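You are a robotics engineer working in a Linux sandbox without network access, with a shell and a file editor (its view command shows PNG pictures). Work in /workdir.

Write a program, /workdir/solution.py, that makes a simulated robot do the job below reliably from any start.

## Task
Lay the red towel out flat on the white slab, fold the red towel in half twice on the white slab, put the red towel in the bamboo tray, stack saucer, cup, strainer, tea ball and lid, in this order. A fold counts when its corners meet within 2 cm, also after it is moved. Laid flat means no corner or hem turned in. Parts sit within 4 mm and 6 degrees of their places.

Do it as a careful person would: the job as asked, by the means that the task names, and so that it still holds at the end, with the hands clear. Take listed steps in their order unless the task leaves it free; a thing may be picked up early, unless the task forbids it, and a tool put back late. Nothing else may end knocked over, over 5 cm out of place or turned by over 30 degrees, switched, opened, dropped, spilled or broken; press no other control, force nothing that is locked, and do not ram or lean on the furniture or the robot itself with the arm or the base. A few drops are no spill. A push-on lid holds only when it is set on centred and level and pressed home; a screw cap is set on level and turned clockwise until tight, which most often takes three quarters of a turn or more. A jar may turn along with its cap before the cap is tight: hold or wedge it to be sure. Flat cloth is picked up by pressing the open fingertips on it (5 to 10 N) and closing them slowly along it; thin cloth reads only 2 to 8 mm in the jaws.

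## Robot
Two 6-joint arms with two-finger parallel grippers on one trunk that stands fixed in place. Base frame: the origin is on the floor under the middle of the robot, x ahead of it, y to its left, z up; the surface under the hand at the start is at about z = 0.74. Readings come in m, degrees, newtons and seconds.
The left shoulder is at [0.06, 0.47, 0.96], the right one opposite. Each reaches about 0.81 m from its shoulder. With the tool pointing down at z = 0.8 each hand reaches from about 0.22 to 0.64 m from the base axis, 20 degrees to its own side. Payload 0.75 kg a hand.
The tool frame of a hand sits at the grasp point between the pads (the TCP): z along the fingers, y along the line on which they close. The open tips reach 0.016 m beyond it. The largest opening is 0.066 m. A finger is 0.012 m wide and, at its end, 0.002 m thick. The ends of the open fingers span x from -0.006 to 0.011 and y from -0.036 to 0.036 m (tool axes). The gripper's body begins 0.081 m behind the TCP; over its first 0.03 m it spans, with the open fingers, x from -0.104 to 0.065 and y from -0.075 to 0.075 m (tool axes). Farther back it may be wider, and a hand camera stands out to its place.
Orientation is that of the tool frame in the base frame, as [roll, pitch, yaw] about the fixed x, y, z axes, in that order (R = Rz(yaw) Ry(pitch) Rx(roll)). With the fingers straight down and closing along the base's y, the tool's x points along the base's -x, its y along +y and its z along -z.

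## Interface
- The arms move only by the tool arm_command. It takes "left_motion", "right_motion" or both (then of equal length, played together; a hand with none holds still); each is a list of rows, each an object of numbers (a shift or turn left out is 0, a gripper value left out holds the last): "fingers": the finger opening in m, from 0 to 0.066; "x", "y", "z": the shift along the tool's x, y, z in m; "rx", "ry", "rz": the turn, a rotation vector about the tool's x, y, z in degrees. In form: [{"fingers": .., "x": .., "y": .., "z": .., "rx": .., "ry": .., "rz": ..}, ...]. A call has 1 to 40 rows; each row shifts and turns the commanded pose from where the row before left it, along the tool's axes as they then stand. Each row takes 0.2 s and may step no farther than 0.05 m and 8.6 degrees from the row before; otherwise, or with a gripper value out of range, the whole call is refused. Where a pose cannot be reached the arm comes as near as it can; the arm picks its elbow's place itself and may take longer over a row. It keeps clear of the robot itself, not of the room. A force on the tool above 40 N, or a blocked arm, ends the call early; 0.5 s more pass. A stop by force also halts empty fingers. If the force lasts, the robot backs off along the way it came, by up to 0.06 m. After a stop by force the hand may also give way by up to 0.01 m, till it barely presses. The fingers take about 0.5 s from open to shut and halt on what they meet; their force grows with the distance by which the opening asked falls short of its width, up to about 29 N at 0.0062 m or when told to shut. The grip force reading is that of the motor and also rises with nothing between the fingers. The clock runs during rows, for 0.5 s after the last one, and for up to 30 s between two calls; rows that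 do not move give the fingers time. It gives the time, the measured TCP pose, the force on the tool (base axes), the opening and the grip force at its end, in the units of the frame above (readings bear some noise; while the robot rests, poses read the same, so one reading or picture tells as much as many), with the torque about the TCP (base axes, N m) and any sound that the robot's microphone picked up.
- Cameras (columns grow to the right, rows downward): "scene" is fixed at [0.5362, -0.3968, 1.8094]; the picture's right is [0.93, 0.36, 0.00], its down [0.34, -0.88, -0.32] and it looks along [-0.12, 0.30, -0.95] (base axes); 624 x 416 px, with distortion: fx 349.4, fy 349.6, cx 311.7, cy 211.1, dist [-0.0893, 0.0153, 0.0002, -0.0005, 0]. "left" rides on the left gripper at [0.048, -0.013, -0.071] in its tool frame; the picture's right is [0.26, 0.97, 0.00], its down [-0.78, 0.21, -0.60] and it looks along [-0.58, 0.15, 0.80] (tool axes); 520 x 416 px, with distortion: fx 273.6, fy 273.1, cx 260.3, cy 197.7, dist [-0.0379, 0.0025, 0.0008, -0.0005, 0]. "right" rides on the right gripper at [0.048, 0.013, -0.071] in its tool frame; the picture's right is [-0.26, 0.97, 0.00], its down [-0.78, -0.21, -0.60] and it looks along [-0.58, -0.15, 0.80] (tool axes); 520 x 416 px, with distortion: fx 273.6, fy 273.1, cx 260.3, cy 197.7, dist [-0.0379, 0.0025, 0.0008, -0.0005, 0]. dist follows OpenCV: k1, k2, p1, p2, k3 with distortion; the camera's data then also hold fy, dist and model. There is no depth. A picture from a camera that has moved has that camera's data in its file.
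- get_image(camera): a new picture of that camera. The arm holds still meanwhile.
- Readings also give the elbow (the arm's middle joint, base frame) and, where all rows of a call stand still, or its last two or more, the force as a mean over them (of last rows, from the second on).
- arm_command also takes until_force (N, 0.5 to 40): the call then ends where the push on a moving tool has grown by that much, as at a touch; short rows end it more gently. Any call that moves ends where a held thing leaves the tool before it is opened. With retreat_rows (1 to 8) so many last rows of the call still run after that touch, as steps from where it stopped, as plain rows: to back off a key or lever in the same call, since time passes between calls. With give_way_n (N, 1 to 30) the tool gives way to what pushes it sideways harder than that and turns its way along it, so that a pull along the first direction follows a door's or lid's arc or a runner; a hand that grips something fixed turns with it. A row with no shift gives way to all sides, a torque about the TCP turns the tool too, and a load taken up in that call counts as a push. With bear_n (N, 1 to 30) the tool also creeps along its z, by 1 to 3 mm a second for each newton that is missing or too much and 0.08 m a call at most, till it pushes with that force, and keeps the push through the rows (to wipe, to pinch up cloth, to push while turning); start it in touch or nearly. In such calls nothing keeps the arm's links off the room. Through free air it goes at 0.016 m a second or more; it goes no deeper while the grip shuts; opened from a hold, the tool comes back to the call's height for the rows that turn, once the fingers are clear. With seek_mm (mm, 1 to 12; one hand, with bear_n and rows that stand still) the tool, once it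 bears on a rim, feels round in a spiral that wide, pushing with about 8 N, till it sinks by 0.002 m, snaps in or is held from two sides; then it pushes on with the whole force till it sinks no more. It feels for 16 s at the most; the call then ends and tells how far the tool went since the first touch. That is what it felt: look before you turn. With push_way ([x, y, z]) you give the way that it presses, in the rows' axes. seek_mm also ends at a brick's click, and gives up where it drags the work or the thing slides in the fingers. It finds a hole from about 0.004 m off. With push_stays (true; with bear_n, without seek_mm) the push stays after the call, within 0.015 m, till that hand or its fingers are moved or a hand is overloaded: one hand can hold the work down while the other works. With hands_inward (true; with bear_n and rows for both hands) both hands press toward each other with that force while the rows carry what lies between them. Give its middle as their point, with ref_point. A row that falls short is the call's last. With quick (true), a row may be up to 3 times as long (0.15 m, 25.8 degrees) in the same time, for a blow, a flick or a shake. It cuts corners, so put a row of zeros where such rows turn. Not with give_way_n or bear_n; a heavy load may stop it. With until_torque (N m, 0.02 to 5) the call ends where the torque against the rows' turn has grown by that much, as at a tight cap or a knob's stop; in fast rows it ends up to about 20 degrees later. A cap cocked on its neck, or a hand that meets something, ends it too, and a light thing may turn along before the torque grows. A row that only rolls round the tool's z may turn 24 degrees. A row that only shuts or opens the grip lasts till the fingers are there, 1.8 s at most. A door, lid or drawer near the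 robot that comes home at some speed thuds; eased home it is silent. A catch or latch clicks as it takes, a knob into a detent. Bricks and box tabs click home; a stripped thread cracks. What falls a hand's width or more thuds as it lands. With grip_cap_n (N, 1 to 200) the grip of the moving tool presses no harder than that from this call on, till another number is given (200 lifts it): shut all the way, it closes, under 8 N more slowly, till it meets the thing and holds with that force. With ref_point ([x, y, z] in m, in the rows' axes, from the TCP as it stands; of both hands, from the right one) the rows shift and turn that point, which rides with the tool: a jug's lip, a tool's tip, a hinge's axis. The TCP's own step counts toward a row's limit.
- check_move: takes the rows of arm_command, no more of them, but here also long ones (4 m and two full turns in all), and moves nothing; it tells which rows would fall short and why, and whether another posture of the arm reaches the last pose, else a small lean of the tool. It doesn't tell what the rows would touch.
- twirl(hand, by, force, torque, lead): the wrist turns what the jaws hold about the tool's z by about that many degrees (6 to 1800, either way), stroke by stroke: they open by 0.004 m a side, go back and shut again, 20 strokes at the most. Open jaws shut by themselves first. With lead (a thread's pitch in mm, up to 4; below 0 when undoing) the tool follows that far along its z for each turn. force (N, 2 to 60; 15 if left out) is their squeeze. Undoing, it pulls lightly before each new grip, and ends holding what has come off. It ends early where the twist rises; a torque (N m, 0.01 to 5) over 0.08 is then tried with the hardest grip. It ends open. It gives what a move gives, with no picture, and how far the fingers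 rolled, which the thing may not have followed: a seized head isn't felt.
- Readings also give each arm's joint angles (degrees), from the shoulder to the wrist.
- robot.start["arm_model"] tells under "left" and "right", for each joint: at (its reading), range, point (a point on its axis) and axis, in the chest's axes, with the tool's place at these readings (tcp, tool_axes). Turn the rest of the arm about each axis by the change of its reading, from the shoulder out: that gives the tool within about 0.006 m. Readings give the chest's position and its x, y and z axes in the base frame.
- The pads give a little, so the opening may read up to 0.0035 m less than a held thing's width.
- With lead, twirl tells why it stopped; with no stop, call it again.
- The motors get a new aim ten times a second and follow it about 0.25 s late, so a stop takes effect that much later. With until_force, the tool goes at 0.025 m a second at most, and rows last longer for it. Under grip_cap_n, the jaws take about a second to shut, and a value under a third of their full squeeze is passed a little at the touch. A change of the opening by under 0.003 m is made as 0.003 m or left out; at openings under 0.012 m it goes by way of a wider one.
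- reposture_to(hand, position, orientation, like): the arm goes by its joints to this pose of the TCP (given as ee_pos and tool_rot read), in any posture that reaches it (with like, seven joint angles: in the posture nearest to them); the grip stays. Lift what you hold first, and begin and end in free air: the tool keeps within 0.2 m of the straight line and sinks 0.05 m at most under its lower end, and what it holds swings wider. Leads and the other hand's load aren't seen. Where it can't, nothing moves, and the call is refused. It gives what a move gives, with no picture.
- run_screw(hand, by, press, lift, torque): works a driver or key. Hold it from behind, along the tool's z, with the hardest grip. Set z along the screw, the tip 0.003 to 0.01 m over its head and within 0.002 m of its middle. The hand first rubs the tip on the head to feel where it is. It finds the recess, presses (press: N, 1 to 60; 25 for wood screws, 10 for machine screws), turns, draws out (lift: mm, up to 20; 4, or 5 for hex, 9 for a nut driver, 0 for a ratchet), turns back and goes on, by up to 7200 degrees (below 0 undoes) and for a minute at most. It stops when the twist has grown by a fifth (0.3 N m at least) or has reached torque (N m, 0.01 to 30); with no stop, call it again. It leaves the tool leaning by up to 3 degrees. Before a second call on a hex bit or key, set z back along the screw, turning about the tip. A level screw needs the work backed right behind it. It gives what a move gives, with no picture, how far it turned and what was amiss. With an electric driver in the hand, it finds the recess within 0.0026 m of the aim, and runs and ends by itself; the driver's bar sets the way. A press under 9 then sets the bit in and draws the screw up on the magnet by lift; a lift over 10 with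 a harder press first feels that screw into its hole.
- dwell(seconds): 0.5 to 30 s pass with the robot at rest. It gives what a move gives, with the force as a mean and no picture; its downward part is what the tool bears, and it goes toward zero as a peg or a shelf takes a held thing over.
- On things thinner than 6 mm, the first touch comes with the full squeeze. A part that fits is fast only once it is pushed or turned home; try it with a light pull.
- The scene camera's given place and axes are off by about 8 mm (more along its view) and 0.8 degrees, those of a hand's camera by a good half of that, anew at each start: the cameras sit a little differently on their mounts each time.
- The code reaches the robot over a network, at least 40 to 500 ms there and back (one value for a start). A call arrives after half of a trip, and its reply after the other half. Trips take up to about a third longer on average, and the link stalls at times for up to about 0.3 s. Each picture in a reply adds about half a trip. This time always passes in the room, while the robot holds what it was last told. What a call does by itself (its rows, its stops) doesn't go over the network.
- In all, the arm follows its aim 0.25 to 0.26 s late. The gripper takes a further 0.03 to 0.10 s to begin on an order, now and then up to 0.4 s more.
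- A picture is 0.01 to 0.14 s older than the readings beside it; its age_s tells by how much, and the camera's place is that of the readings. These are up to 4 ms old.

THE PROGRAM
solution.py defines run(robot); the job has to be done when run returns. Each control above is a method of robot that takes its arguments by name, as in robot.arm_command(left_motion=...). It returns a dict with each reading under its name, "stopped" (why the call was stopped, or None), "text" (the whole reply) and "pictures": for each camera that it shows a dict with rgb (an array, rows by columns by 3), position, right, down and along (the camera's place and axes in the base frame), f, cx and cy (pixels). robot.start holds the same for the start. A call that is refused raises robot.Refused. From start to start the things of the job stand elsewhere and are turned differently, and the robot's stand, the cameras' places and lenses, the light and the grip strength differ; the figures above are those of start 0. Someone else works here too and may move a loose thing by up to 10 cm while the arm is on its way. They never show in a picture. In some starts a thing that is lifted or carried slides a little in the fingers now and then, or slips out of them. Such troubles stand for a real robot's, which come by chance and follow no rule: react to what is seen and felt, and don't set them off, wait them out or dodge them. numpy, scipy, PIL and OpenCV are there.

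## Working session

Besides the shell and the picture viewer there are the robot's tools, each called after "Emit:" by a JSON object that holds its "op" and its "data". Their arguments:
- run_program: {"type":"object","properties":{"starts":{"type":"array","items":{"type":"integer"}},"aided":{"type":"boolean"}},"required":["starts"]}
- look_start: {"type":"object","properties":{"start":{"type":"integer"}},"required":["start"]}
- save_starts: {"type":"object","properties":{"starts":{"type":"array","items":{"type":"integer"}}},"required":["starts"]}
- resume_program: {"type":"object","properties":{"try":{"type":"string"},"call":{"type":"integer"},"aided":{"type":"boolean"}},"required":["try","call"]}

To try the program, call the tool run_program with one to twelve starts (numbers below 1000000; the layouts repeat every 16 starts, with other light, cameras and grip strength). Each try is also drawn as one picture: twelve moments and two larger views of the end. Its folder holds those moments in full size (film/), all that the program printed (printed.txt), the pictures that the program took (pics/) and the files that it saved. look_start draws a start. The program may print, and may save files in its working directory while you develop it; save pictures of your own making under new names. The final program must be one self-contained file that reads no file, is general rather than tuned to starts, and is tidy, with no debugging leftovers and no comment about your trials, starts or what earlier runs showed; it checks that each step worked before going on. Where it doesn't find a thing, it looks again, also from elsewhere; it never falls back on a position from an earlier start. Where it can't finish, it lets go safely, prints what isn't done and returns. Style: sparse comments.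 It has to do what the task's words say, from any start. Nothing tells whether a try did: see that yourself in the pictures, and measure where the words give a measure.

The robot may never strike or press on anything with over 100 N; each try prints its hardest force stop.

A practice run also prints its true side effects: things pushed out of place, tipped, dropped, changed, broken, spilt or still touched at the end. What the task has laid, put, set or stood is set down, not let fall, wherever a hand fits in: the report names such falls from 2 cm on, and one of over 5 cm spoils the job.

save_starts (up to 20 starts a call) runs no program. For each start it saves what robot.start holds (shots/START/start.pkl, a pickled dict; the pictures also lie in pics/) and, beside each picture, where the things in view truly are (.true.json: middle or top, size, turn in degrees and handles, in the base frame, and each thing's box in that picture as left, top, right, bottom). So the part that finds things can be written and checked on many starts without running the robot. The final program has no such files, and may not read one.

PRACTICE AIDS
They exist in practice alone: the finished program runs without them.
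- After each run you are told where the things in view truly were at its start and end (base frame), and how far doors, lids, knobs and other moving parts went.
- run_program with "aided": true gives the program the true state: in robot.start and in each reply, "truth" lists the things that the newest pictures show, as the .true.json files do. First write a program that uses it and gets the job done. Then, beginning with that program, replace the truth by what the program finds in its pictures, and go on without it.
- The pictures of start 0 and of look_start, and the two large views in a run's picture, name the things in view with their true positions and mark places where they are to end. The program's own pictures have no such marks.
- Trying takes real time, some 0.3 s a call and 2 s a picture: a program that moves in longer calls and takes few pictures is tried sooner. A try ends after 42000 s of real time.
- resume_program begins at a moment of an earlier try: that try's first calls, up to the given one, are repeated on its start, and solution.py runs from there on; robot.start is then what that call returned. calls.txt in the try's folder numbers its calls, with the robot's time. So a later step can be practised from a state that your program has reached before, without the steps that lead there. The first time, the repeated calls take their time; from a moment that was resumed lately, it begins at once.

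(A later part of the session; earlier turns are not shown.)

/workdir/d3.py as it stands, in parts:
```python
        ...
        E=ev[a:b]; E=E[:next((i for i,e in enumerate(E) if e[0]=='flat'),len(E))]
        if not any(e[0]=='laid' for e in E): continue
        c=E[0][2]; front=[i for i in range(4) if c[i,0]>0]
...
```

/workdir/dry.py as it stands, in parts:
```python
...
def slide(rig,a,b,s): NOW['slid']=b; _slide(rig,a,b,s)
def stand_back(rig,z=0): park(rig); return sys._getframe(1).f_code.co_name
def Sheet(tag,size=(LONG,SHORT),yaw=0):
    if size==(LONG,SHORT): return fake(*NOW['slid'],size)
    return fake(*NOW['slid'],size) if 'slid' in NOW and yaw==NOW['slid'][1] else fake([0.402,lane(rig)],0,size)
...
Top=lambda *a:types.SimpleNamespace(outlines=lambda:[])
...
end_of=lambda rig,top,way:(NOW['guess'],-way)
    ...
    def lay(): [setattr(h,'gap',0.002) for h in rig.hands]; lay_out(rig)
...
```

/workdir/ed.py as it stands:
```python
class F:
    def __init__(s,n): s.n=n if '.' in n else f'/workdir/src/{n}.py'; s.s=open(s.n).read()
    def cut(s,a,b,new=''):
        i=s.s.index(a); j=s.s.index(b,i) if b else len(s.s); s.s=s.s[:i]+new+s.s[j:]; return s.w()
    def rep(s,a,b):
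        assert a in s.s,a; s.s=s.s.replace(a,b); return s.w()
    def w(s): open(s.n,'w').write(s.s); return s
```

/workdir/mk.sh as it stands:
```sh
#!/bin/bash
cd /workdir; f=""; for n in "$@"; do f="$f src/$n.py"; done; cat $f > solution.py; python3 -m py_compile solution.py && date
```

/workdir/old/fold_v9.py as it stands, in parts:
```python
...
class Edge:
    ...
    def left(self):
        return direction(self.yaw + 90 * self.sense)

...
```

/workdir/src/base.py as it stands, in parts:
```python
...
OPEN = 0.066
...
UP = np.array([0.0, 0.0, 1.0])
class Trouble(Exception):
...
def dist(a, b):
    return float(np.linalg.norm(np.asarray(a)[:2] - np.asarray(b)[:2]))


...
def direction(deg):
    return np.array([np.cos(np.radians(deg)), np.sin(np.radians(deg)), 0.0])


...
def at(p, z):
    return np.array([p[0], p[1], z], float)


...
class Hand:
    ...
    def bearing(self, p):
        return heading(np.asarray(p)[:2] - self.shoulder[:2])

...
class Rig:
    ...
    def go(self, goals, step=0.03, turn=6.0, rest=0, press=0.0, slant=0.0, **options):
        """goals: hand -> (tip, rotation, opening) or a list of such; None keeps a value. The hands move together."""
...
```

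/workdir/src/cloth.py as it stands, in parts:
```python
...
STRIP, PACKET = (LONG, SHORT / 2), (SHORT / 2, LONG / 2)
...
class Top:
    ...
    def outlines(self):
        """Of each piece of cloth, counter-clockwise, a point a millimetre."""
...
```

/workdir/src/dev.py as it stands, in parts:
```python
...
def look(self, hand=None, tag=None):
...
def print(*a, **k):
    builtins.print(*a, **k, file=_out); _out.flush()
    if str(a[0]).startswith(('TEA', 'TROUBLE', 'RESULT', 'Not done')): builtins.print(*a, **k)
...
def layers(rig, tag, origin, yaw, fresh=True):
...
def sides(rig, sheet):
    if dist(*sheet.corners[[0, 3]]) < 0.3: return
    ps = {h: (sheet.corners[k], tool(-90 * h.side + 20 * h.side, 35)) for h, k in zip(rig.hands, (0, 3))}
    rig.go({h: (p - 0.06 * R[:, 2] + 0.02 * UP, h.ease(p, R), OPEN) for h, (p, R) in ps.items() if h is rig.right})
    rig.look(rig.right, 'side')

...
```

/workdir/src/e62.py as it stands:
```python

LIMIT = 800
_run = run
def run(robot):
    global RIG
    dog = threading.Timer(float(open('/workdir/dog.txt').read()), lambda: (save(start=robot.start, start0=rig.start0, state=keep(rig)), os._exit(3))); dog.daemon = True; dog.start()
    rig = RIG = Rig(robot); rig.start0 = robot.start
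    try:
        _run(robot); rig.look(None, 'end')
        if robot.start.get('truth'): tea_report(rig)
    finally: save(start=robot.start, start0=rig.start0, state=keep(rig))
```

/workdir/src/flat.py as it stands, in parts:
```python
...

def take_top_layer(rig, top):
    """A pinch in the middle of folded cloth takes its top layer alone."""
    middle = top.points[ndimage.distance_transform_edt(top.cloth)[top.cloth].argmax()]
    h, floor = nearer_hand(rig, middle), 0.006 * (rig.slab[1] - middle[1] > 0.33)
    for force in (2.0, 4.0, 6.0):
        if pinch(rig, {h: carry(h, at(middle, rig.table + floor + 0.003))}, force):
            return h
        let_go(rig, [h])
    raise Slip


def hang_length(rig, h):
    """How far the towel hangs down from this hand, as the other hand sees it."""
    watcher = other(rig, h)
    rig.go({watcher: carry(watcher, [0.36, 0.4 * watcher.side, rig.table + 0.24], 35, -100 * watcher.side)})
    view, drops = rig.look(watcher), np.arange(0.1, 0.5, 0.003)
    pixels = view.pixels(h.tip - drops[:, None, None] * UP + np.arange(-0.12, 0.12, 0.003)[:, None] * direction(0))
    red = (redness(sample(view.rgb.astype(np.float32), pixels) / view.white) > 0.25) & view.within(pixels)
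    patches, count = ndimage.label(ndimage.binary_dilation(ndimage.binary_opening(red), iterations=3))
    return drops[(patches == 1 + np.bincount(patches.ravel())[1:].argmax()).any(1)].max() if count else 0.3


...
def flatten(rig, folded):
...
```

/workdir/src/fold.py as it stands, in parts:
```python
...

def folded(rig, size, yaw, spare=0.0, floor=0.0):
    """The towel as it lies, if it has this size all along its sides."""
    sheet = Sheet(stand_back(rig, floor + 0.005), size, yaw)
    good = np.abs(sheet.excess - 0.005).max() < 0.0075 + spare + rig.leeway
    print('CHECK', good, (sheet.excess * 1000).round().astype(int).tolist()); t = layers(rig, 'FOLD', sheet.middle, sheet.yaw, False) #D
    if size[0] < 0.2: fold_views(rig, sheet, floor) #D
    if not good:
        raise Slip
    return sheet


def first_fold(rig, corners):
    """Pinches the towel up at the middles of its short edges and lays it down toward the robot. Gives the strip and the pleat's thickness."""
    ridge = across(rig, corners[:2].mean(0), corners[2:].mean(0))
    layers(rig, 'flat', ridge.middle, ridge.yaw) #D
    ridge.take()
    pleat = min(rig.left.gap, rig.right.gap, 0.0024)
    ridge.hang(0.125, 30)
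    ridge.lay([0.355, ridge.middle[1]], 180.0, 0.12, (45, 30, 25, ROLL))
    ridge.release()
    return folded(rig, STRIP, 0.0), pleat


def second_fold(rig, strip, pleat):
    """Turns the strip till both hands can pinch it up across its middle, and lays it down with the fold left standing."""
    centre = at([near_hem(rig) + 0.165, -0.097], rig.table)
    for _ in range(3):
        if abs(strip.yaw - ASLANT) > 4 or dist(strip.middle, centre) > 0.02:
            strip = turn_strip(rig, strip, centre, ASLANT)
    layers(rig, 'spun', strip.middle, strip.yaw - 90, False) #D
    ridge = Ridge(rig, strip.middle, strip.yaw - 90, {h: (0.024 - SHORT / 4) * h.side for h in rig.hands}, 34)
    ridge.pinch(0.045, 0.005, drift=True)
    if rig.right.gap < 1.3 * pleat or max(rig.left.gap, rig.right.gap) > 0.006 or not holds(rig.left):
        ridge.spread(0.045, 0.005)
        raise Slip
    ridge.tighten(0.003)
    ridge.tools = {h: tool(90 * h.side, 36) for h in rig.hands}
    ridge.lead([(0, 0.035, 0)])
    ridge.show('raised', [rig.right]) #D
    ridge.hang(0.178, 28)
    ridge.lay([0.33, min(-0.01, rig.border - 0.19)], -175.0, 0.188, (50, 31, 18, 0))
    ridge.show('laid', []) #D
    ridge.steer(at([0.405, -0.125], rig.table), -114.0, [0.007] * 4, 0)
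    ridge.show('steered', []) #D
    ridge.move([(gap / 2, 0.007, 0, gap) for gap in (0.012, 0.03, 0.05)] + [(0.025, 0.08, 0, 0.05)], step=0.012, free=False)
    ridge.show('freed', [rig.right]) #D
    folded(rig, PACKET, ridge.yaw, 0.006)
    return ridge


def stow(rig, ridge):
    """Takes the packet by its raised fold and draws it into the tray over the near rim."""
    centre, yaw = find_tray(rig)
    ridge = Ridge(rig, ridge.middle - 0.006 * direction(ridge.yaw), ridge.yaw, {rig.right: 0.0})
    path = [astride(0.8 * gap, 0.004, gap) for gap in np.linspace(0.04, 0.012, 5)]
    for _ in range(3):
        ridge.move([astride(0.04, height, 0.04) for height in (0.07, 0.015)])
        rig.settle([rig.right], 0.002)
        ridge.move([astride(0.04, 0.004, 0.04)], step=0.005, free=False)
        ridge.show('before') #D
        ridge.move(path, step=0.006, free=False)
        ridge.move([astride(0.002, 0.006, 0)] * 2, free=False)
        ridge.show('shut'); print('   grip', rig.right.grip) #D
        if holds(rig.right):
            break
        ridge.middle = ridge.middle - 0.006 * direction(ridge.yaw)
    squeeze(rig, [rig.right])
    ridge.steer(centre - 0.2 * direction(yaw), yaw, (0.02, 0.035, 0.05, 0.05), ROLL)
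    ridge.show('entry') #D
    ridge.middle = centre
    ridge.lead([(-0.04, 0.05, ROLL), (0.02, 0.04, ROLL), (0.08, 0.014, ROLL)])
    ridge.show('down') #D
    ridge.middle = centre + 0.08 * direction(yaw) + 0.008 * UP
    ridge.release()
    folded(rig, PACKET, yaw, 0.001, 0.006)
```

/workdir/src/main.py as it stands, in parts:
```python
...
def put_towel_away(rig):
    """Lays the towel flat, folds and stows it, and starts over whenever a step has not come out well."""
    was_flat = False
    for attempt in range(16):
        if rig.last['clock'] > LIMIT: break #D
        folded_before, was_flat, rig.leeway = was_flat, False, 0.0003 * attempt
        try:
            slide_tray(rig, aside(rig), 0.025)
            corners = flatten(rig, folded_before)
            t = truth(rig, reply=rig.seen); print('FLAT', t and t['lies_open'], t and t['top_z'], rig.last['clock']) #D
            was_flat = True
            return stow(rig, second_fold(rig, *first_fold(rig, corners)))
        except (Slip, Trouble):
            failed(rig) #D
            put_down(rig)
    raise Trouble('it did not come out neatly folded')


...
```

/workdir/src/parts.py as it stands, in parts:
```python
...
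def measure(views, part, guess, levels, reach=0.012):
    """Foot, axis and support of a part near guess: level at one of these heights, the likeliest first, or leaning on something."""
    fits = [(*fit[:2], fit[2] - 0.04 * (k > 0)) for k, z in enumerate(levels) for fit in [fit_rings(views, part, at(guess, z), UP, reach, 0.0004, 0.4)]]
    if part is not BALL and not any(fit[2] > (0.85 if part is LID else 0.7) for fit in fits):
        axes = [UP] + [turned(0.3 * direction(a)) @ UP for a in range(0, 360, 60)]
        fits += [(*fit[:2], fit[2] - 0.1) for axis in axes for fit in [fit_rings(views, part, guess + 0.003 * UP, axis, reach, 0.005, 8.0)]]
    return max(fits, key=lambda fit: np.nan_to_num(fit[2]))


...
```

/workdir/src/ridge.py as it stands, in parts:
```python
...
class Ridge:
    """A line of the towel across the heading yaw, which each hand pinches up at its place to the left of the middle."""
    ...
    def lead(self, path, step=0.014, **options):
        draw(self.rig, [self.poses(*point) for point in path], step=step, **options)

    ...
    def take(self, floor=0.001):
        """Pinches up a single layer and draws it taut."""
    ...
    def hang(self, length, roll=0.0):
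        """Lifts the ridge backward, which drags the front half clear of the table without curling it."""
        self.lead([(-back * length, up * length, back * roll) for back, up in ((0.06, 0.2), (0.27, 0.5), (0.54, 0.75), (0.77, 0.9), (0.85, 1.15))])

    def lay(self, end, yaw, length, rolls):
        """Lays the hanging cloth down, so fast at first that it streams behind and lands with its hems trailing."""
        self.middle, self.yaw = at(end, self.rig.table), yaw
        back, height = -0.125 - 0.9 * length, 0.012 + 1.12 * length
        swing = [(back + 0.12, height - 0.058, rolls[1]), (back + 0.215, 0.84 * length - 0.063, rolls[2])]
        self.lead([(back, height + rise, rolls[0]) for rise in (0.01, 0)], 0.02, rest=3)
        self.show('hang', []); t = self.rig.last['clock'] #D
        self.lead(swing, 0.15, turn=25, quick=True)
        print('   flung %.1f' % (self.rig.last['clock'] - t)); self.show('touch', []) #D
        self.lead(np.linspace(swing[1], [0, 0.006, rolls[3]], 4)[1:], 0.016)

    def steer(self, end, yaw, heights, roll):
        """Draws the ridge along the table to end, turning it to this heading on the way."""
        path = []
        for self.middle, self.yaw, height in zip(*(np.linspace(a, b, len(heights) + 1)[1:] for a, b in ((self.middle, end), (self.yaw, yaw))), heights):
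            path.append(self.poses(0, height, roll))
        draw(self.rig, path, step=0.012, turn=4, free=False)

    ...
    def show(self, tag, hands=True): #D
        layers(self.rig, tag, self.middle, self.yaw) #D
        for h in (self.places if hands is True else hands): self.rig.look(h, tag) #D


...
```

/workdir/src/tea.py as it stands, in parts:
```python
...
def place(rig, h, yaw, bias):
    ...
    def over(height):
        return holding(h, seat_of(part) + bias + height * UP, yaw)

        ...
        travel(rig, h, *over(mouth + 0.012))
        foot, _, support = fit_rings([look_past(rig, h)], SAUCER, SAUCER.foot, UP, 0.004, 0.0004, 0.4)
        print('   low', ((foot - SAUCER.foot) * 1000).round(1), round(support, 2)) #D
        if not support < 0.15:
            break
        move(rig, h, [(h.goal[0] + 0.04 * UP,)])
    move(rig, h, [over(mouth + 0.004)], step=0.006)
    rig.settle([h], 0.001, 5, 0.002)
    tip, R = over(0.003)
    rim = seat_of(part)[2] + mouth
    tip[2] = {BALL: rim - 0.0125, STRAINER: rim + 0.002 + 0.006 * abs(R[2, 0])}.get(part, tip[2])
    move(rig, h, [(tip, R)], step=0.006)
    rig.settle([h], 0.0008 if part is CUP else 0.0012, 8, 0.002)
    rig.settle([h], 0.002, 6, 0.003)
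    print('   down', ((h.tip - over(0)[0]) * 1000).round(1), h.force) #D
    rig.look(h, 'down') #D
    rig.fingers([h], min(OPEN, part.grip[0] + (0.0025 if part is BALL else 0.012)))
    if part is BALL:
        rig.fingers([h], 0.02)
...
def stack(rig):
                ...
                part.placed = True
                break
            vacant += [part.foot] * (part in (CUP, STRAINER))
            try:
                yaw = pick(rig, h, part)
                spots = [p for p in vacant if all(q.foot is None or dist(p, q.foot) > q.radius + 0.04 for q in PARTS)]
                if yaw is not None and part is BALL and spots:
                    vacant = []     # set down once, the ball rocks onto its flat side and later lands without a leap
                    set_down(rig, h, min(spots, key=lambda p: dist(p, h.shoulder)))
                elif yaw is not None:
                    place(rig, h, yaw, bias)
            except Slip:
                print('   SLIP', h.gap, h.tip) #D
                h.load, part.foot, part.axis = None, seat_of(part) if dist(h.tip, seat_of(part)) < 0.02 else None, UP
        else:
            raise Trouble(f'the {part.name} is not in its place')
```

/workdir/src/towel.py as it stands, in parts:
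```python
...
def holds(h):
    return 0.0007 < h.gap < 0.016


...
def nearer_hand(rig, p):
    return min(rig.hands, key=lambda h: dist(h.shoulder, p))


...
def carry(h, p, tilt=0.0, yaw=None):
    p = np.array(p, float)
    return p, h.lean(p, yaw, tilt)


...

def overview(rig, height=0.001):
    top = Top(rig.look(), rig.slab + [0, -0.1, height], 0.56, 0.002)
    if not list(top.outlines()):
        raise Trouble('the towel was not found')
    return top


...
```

```bash
cd /workdir && cp src/fold.py old/fold_v165.py && cp src/flat.py old/flat_v165.py && cp src/tea.py old/tea_v165.py && python3 - <<'E'
from ed import F
f=F('fold')
f.cut('def folded(','def first_fold','''def folded(rig, top, size, yaw, spare=0.0):
    """The towel as it lies, if it has this size all along its sides."""
    sheet = Sheet(top, size, yaw)
    good = np.abs(sheet.excess - 0.005).max() < 0.0075 + spare + rig.leeway
    print('CHECK', good, (sheet.excess * 1000).round().astype(int).tolist()); t = layers(rig, 'FOLD', sheet.middle, sheet.yaw, False) #D
    if not good:
        raise Slip
    return sheet


''')
f.rep("folded(rig, STRIP, 0.0), pleat","folded(rig, stand_back(rig, 0.005), STRIP, 0.0), pleat")
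f.rep("if rig.right.gap < 1.3 * pleat or max(rig.left.gap, rig.right.gap) > 0.006 or not holds(rig.left):","if not all(1.3 * pleat < h.gap < 0.0061 for h in rig.hands):")
f.cut("    ridge.hang(0.178, 28)","    ridge.steer(at([0.405",'''    for k, roll in enumerate((32, 32, 0)):
        ridge.hang(0.178, 28)
        ridge.lay([0.33, min(-0.01, rig.border - 0.19)], -175.0, 0.188, (50, 31, 18, roll), str(k))
        ridge.lead([(0.004, 0.006, 0)])
        ridge.show('laid' + str(k), [rig.right]) #D
''')
f.rep("folded(rig, PACKET, ridge.yaw, 0.006)","folded(rig, stand_back(rig, 0.005), PACKET, ridge.yaw, 0.008)")
f.rep("    folded(rig, PACKET, yaw, 0.001, 0.006)",'''    rig.go({rig.right: (*carry(rig.right, centre + [-0.1, 0, 0.2], -30), OPEN)}, rest=1)
    folded(rig, with_towel(Top(rig.look(rig.right), centre + 0.012 * UP, 0.2, 0.001)), PACKET, yaw, 0.008)
    if rig.last['clock'] < 430: raise Slip #D''')
r=F('ridge')
r.rep("def lay(self, end, yaw, length, rolls):","def lay(self, end, yaw, length, rolls, k=''):")
r.rep("self.show('hang', [])","self.show('hang' + k, [])").rep("self.show('touch', [])","self.show('touch' + k, [])")
t=F('towel')
t.cut("def overview(","def stand_back",'''def with_towel(top):
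    if not list(top.outlines()):
        raise Trouble('the towel was not found')
    return top


def overview(rig, height=0.001):
    return with_towel(Top(rig.look(), rig.slab + [0, -0.1, height], 0.56, 0.002))


''')
l=F('flat')
l.cut("def take_top_layer","def hang_length",'''def take_top_layer(rig, top):
    """A pinch on top of folded cloth takes one layer alone, here near the packet's open corner."""
    point, inward = end_of(rig, top, direction(30))
    spot = point + 0.052 * inward
    h, in_tray = nearer_hand(rig, spot), rig.slab[1] - spot[1] > 0.33
    Ridge(rig, spot, h.bearing(spot) - 90, {h: 0.0}).take(0.005 + 0.006 * in_tray)
    return h


''')
m=F('main')
m.rep("corners = flatten(rig, folded_before)","corners = flatten(rig, folded_before or attempt % 3 == 2)")
p=F('parts')
p.rep("if part is not BALL and not any(","if part is not BALL and not part.placed and not any(")
e=F('tea')
e.rep("tip, R = over(0.003)","tip, R = over(0.004 if part is LID else 0.003)")
e.rep("{BALL: rim - 0.0125, STRAINER","{BALL: rim - 0.0125 + 0.012 * abs(R[2, 0]), STRAINER")
e.rep("""key=lambda p: dist(p, h.shoulder)))
                elif""","""key=lambda p: dist(p, h.shoulder)))
                    rig.look(h, 'rest0') #D
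                    rig.robot.dwell(seconds=20)
                elif""")
E
grep -n "folded\|take_top" dry.py; sed -n 40,80p dry.py | cut -c1-220
```

```text
35:def folded(rig,size,yaw,*z): park(rig); return Sheet('',size,yaw)
def take_end(rig,h,g,w): NOW['guess']=g; _te(rig,h,g,w)
find_tray=lambda rig:(rig.go({rig.right: (*carry(rig.right, aside(rig)[0] + [-0.08, 0, 0.33], 0, 0), OPEN)}),aside(rig))[1]
for sx,sy,b in ((0.448,-0.02,0.24),(0.448,0.03,0.145),(0.448,0.08,0.2),(0.498,-0.07,0.23),(0.498,0.08,0.24)):
    rig=Rig(types.SimpleNamespace(start=start)); rig.slab=np.array([sx,sy,0.74]); rig.border=sy+b; NOW['case']=''; park(rig); W.clear(); print('==',sx,sy,b)
    c=np.array([near_hem(rig)+0.135,lane(rig),0.74]); s=fake(c,0); L,R=rig.hands
    def held(h): pinch(rig,{h:straddling(rig,h,c-[0.1,0,0],direction(0))}); return h
    def diag(h,l): NOW['len']=l; NOW['guess']=c-[0.05,0,0]; take_diagonal(rig,held(h))
    def lay(): [setattr(h,'gap',0.002) for h in rig.hands]; lay_out(rig)
    cases={'fold':lambda:stow(rig,second_fold(rig,first_fold(rig,s.corners)[0],0.002)),'turn':lambda:(NOW.update(slid=(c+[0.02,0,0],5)),turn_over(rig,s)),'unfold':lambda:turn_over(rig,turn_strip(rig,fake([near_hem(rig)+0
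    if sys.argv[1:]:
        cases={**{'hem%d%s'%(k,'L'*(w>0)):lambda k=k,w=w:sweep_out(rig,fake(c,0,waist=(w,0)),k,0.002) for k in range(7) for w in (0,0.04)},'close':lambda:close_corners(rig,s.corners),'iron':lambda:iron(rig,s.corners,(1,2
          'square':lambda:square_up(rig,fake(c,20)),'diagL':lambda:diag(L,0.44),'diagR':lambda:diag(R,0.33),'lay':lay,
          **{'pull%d'%a:lambda a=a:pull(rig,fake(c-0.04*direction(a),0),0.04*direction(a)) for a in range(0,360,45)}}
    for NOW['case'],f in cases.items():
        try: f()
        except (Trouble,Slip): print(NOW['case'],traceback.format_exc()[-300:])
        rig.go({h:(at(h.tip,max(h.tip[2],0.88)),None,OPEN) for h in rig.hands}); park(rig)
    for k,w in W.items():
        if w[0]<0.012 or w[1]<0.3 or w[2]<0.012 or w[3]<0.02 or w[4]>66: print('  %-75s apart %.0f joint %.1f stand %.0f low %.0f tilt %.0f'%(k,w[0]*1e3,w[1],w[2]*1e3,w[3]*1e3,w[4]))
```

```bash
cd /workdir && sed -i 's/^def folded(rig,size,yaw,\*z)/with_towel=lambda t:t\ndef folded(rig,top,size,yaw,*z)/' dry.py && python3 dry.py 2>&1 | sed 's/\(seco\|firs\|turn\|lay_\) [0-9]* //g' | cut -c1-150 | head -50; sed -i 's/LIMIT = 800/LIMIT = 560/' src/e62.py; ./mk.sh base cam calib cloth dev towel ridge flat tray fold parts tea main e62
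```

```text
== 0.448 -0.02 0.24
  fold second_fold/lay self.lead(np.linspace(swing[1], [0, 0.006, r           apart -7 joint -39.8 stand 19 low 20 tilt 48
  fold second_fold ridge.lead([(0.004, 0.006, 0)])                            apart -31 joint -25.3 stand 23 low 18 tilt 45
  turn release/move if self.rig.go({h: [(*self.poses(*point[:3])              apart 110 joint 13.3 stand 10 low 42 tilt 36
  unfold release/move if self.rig.go({h: [(*self.poses(*point[:3])            apart 110 joint 13.3 stand 10 low 42 tilt 36
== 0.448 0.03 0.145
  fold second_fold/lay self.lead(np.linspace(swing[1], [0, 0.006, r           apart -7 joint -38.3 stand 19 low 20 tilt 48
  fold second_fold ridge.lead([(0.004, 0.006, 0)])                            apart -28 joint -25.3 stand 23 low 18 tilt 45
  fold second_fold/steer draw(self.rig, path, step=0.012, turn=4, fre         apart 21 joint 0.1 stand 53 low 34 tilt 36
  turn release/move if self.rig.go({h: [(*self.poses(*point[:3])              apart 117 joint 11.9 stand 9 low 42 tilt 36
  unfold release/move if self.rig.go({h: [(*self.poses(*point[:3])            apart 110 joint 11.9 stand 10 low 42 tilt 36
== 0.448 0.08 0.2
  fold second_fold/lay self.lead(np.linspace(swing[1], [0, 0.006, r           apart -7 joint -39.8 stand 19 low 20 tilt 48
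  fold second_fold ridge.lead([(0.004, 0.006, 0)])                            apart -31 joint -25.3 stand 23 low 18 tilt 45
  turn release/move if self.rig.go({h: [(*self.poses(*point[:3])              apart 110 joint 14.5 stand 10 low 42 tilt 36
  unfold release/move if self.rig.go({h: [(*self.poses(*point[:3])            apart 110 joint 14.5 stand 10 low 42 tilt 36
== 0.498 -0.07 0.23
  fold second_fold/lay self.lead(np.linspace(swing[1], [0, 0.006, r           apart -4 joint -35.6 stand 19 low 20 tilt 50
  fold second_fold ridge.lead([(0.004, 0.006, 0)])                            apart -27 joint -25.4 stand 22 low 18 tilt 46
  turn release/move if self.rig.go({h: [(*self.poses(*point[:3])              apart 156 joint 4.2 stand 10 low 35 tilt 40
  unfold release/move if self.rig.go({h: [(*self.poses(*point[:3])            apart 110 joint 11.4 stand 10 low 42 tilt 36
== 0.498 0.08 0.24
  fold second_fold/lay self.lead(np.linspace(swing[1], [0, 0.006, r           apart -7 joint -39.8 stand 19 low 20 tilt 48
  fold second_fold ridge.lead([(0.004, 0.006, 0)])                            apart -31 joint -25.3 stand 23 low 18 tilt 45
  turn release/move if self.rig.go({h: [(*self.poses(*point[:3])              apart 110 joint 14.5 stand 10 low 42 tilt 36
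  unfold release/move if self.rig.go({h: [(*self.poses(*point[:3])            apart 110 joint 14.5 stand 10 low 42 tilt 36
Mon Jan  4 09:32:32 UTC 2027
```

```bash
cd /workdir && for r in 24 20 16; do sed -i "s/enumerate(([0-9]*, [0-9]*, 0))/enumerate(($r, $r, 0))/" src/fold.py; echo R $r; python3 dry.py 2>&1 | sed 's/\(seco\|firs\|turn\|lay_\) [0-9]* //g' | grep "fold second\|stow" | cut -c1-150 | head -5; done
```

```text
R 24
  fold second_fold/lay self.lead(np.linspace(swing[1], [0, 0.006, r           apart 6 joint -29.8 stand 41 low 21 tilt 50
  fold second_fold ridge.lead([(0.004, 0.006, 0)])                            apart 14 joint -21.2 stand 44 low 18 tilt 46
  fold second_fold/lay self.lead(np.linspace(swing[1], [0, 0.006, r           apart 6 joint -30.0 stand 40 low 21 tilt 50
  fold second_fold ridge.lead([(0.004, 0.006, 0)])                            apart 16 joint -16.5 stand 44 low 21 tilt 44
  fold second_fold/steer draw(self.rig, path, step=0.012, turn=4, fre         apart 21 joint 0.1 stand 53 low 34 tilt 36
R 20
  fold second_fold/lay self.lead(np.linspace(swing[1], [0, 0.006, r           apart -12 joint -32.5 stand 45 low 20 tilt 48
  fold second_fold/lay self.lead(np.linspace(swing[1], [0, 0.006, r           apart -12 joint -20.3 stand 44 low 20 tilt 46
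  fold second_fold ridge.lead([(0.004, 0.006, 0)])                            apart 19 joint 0.2 stand 48 low 24 tilt 41
  fold second_fold/steer draw(self.rig, path, step=0.012, turn=4, fre         apart 21 joint 0.1 stand 53 low 34 tilt 36
  fold second_fold/lay self.lead(np.linspace(swing[1], [0, 0.006, r           apart -12 joint -32.5 stand 45 low 20 tilt 48
R 16
  fold second_fold/lay self.lead(np.linspace(swing[1], [0, 0.006, r           apart 21 joint -24.9 stand 32 low 13 tilt 49
  fold second_fold ridge.lead([(0.004, 0.006, 0)])                            apart 43 joint -18.2 stand 34 low 12 tilt 48
  fold second_fold/lay self.lead(np.linspace(swing[1], [0, 0.006, r           apart 21 joint -27.2 stand 31 low 15 tilt 49
  fold second_fold ridge.lead([(0.004, 0.006, 0)])                            apart 43 joint -17.3 stand 34 low 13 tilt 48
  fold second_fold/steer draw(self.rig, path, step=0.012, turn=4, fre         apart 21 joint 0.1 stand 53 low 34 tilt 36
```

```bash
cd /workdir && cat fz.py; python3 fz.py 165_start47:freed 165_start52:freed 165_start54:freed 165_start50:freed
```

```text
import pickle,sys,os,cv2
from mont import mont
ims=[];lab=[]
y0,y1,x0,x1=eval(os.environ.get('B','190,416,230,520'))
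for a in sys.argv[1:]:
    r,ks=a.split(':');D=pickle.load(open(f'runs/{r}/log.pkl','rb'))
    for i,d in enumerate(D['pics']):
        if (d['tag'] in ks.split(',') or str(i) in ks.split(',')) and d['cam'] in os.environ.get('CAM','right'):
            im=cv2.imdecode(d['pic']['rgb'],1)[::-1,::-1,::-1][y0:y1,x0:x1]
            S=float(os.environ.get('S',2))
            ims.append(cv2.resize(im,None,fx=S,fy=S,interpolation=cv2.INTER_CUBIC));lab.append('%s #%d %s'%(r[:3]+r[9:].join('s '),i,d['tag']))
mont(ims,'v/m.png',int(os.environ.get('C',3)),1,labels=lab)
```

View /workdir/v/m.png

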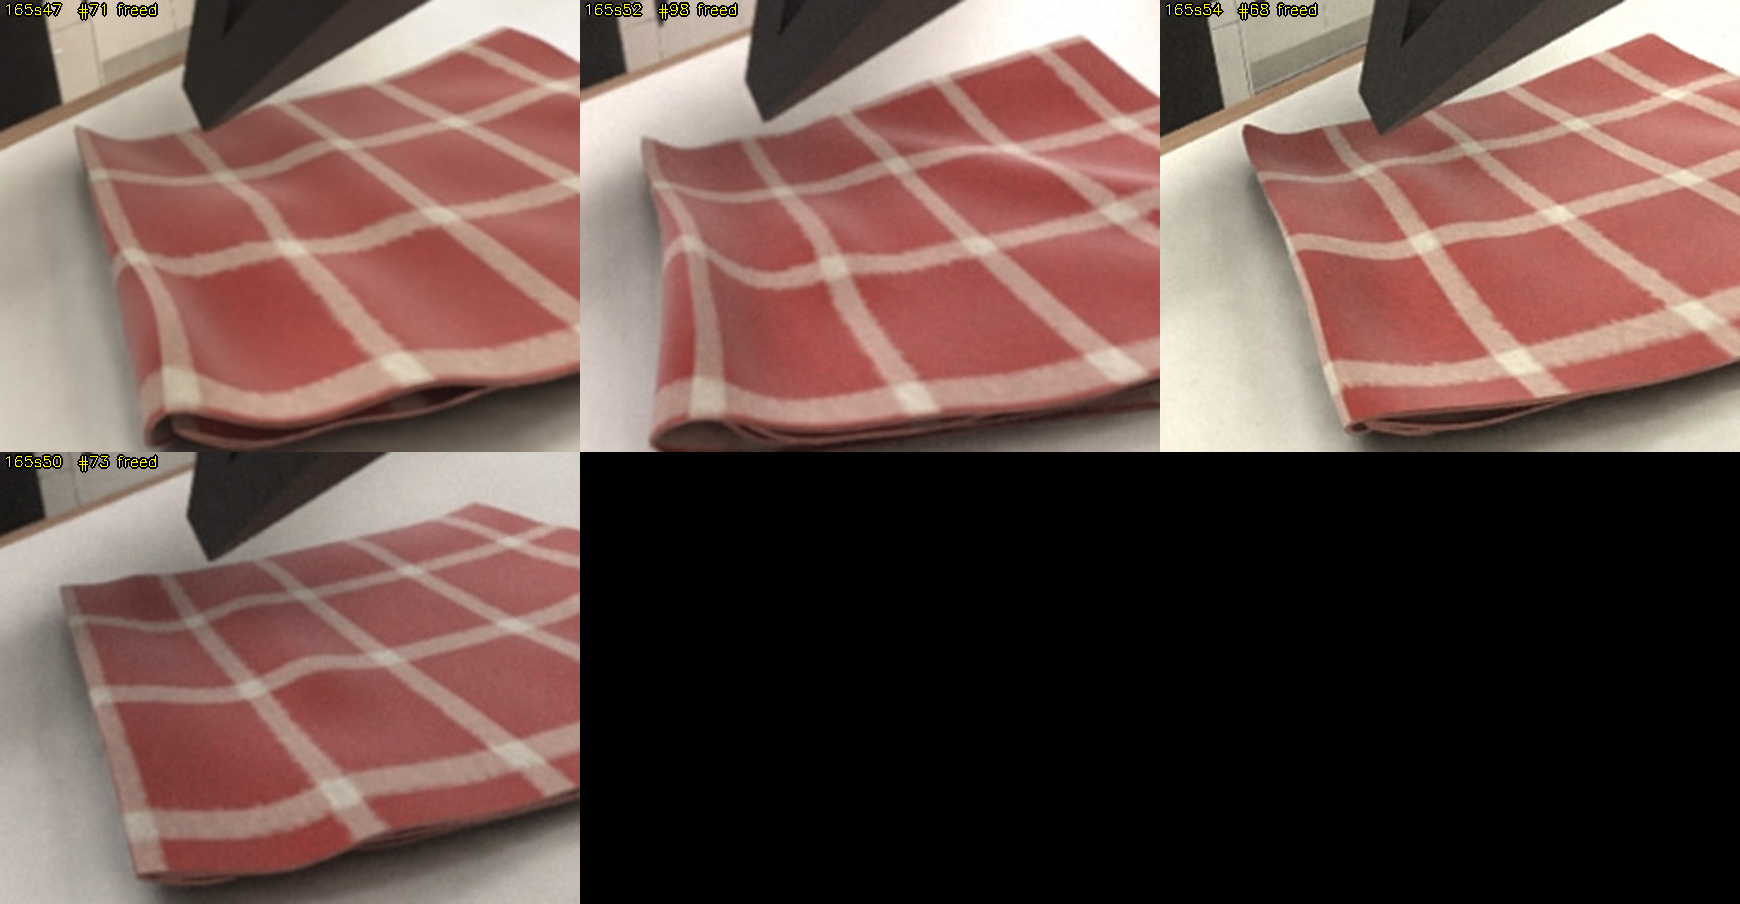

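```bash
cd /workdir && sed -i "s/enumerate(([0-9]*, [0-9]*, 0))/enumerate((0, 0, 0))/; /ridge.lead(\[(0.004, 0.006, 0)\])/d" src/fold.py && sed -i "s/ridge.show('laid' + str(k), \[rig.right\])/ridge.show('laid' + str(k), [rig.right] * (k < 2))/" src/fold.py && sed -i "s/self.show('hang' + k, \[\])/self.show('hang' + k, [self.rig.right] * (k in ('0', '1')))/" src/ridge.py && sed -i "s/e\[0\]=='laid'/e[0].startswith('laid')/" d3.py && ./mk.sh base cam calib cloth dev towel ridge flat tray fold parts tea main e62
```

```text
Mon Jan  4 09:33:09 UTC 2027
```

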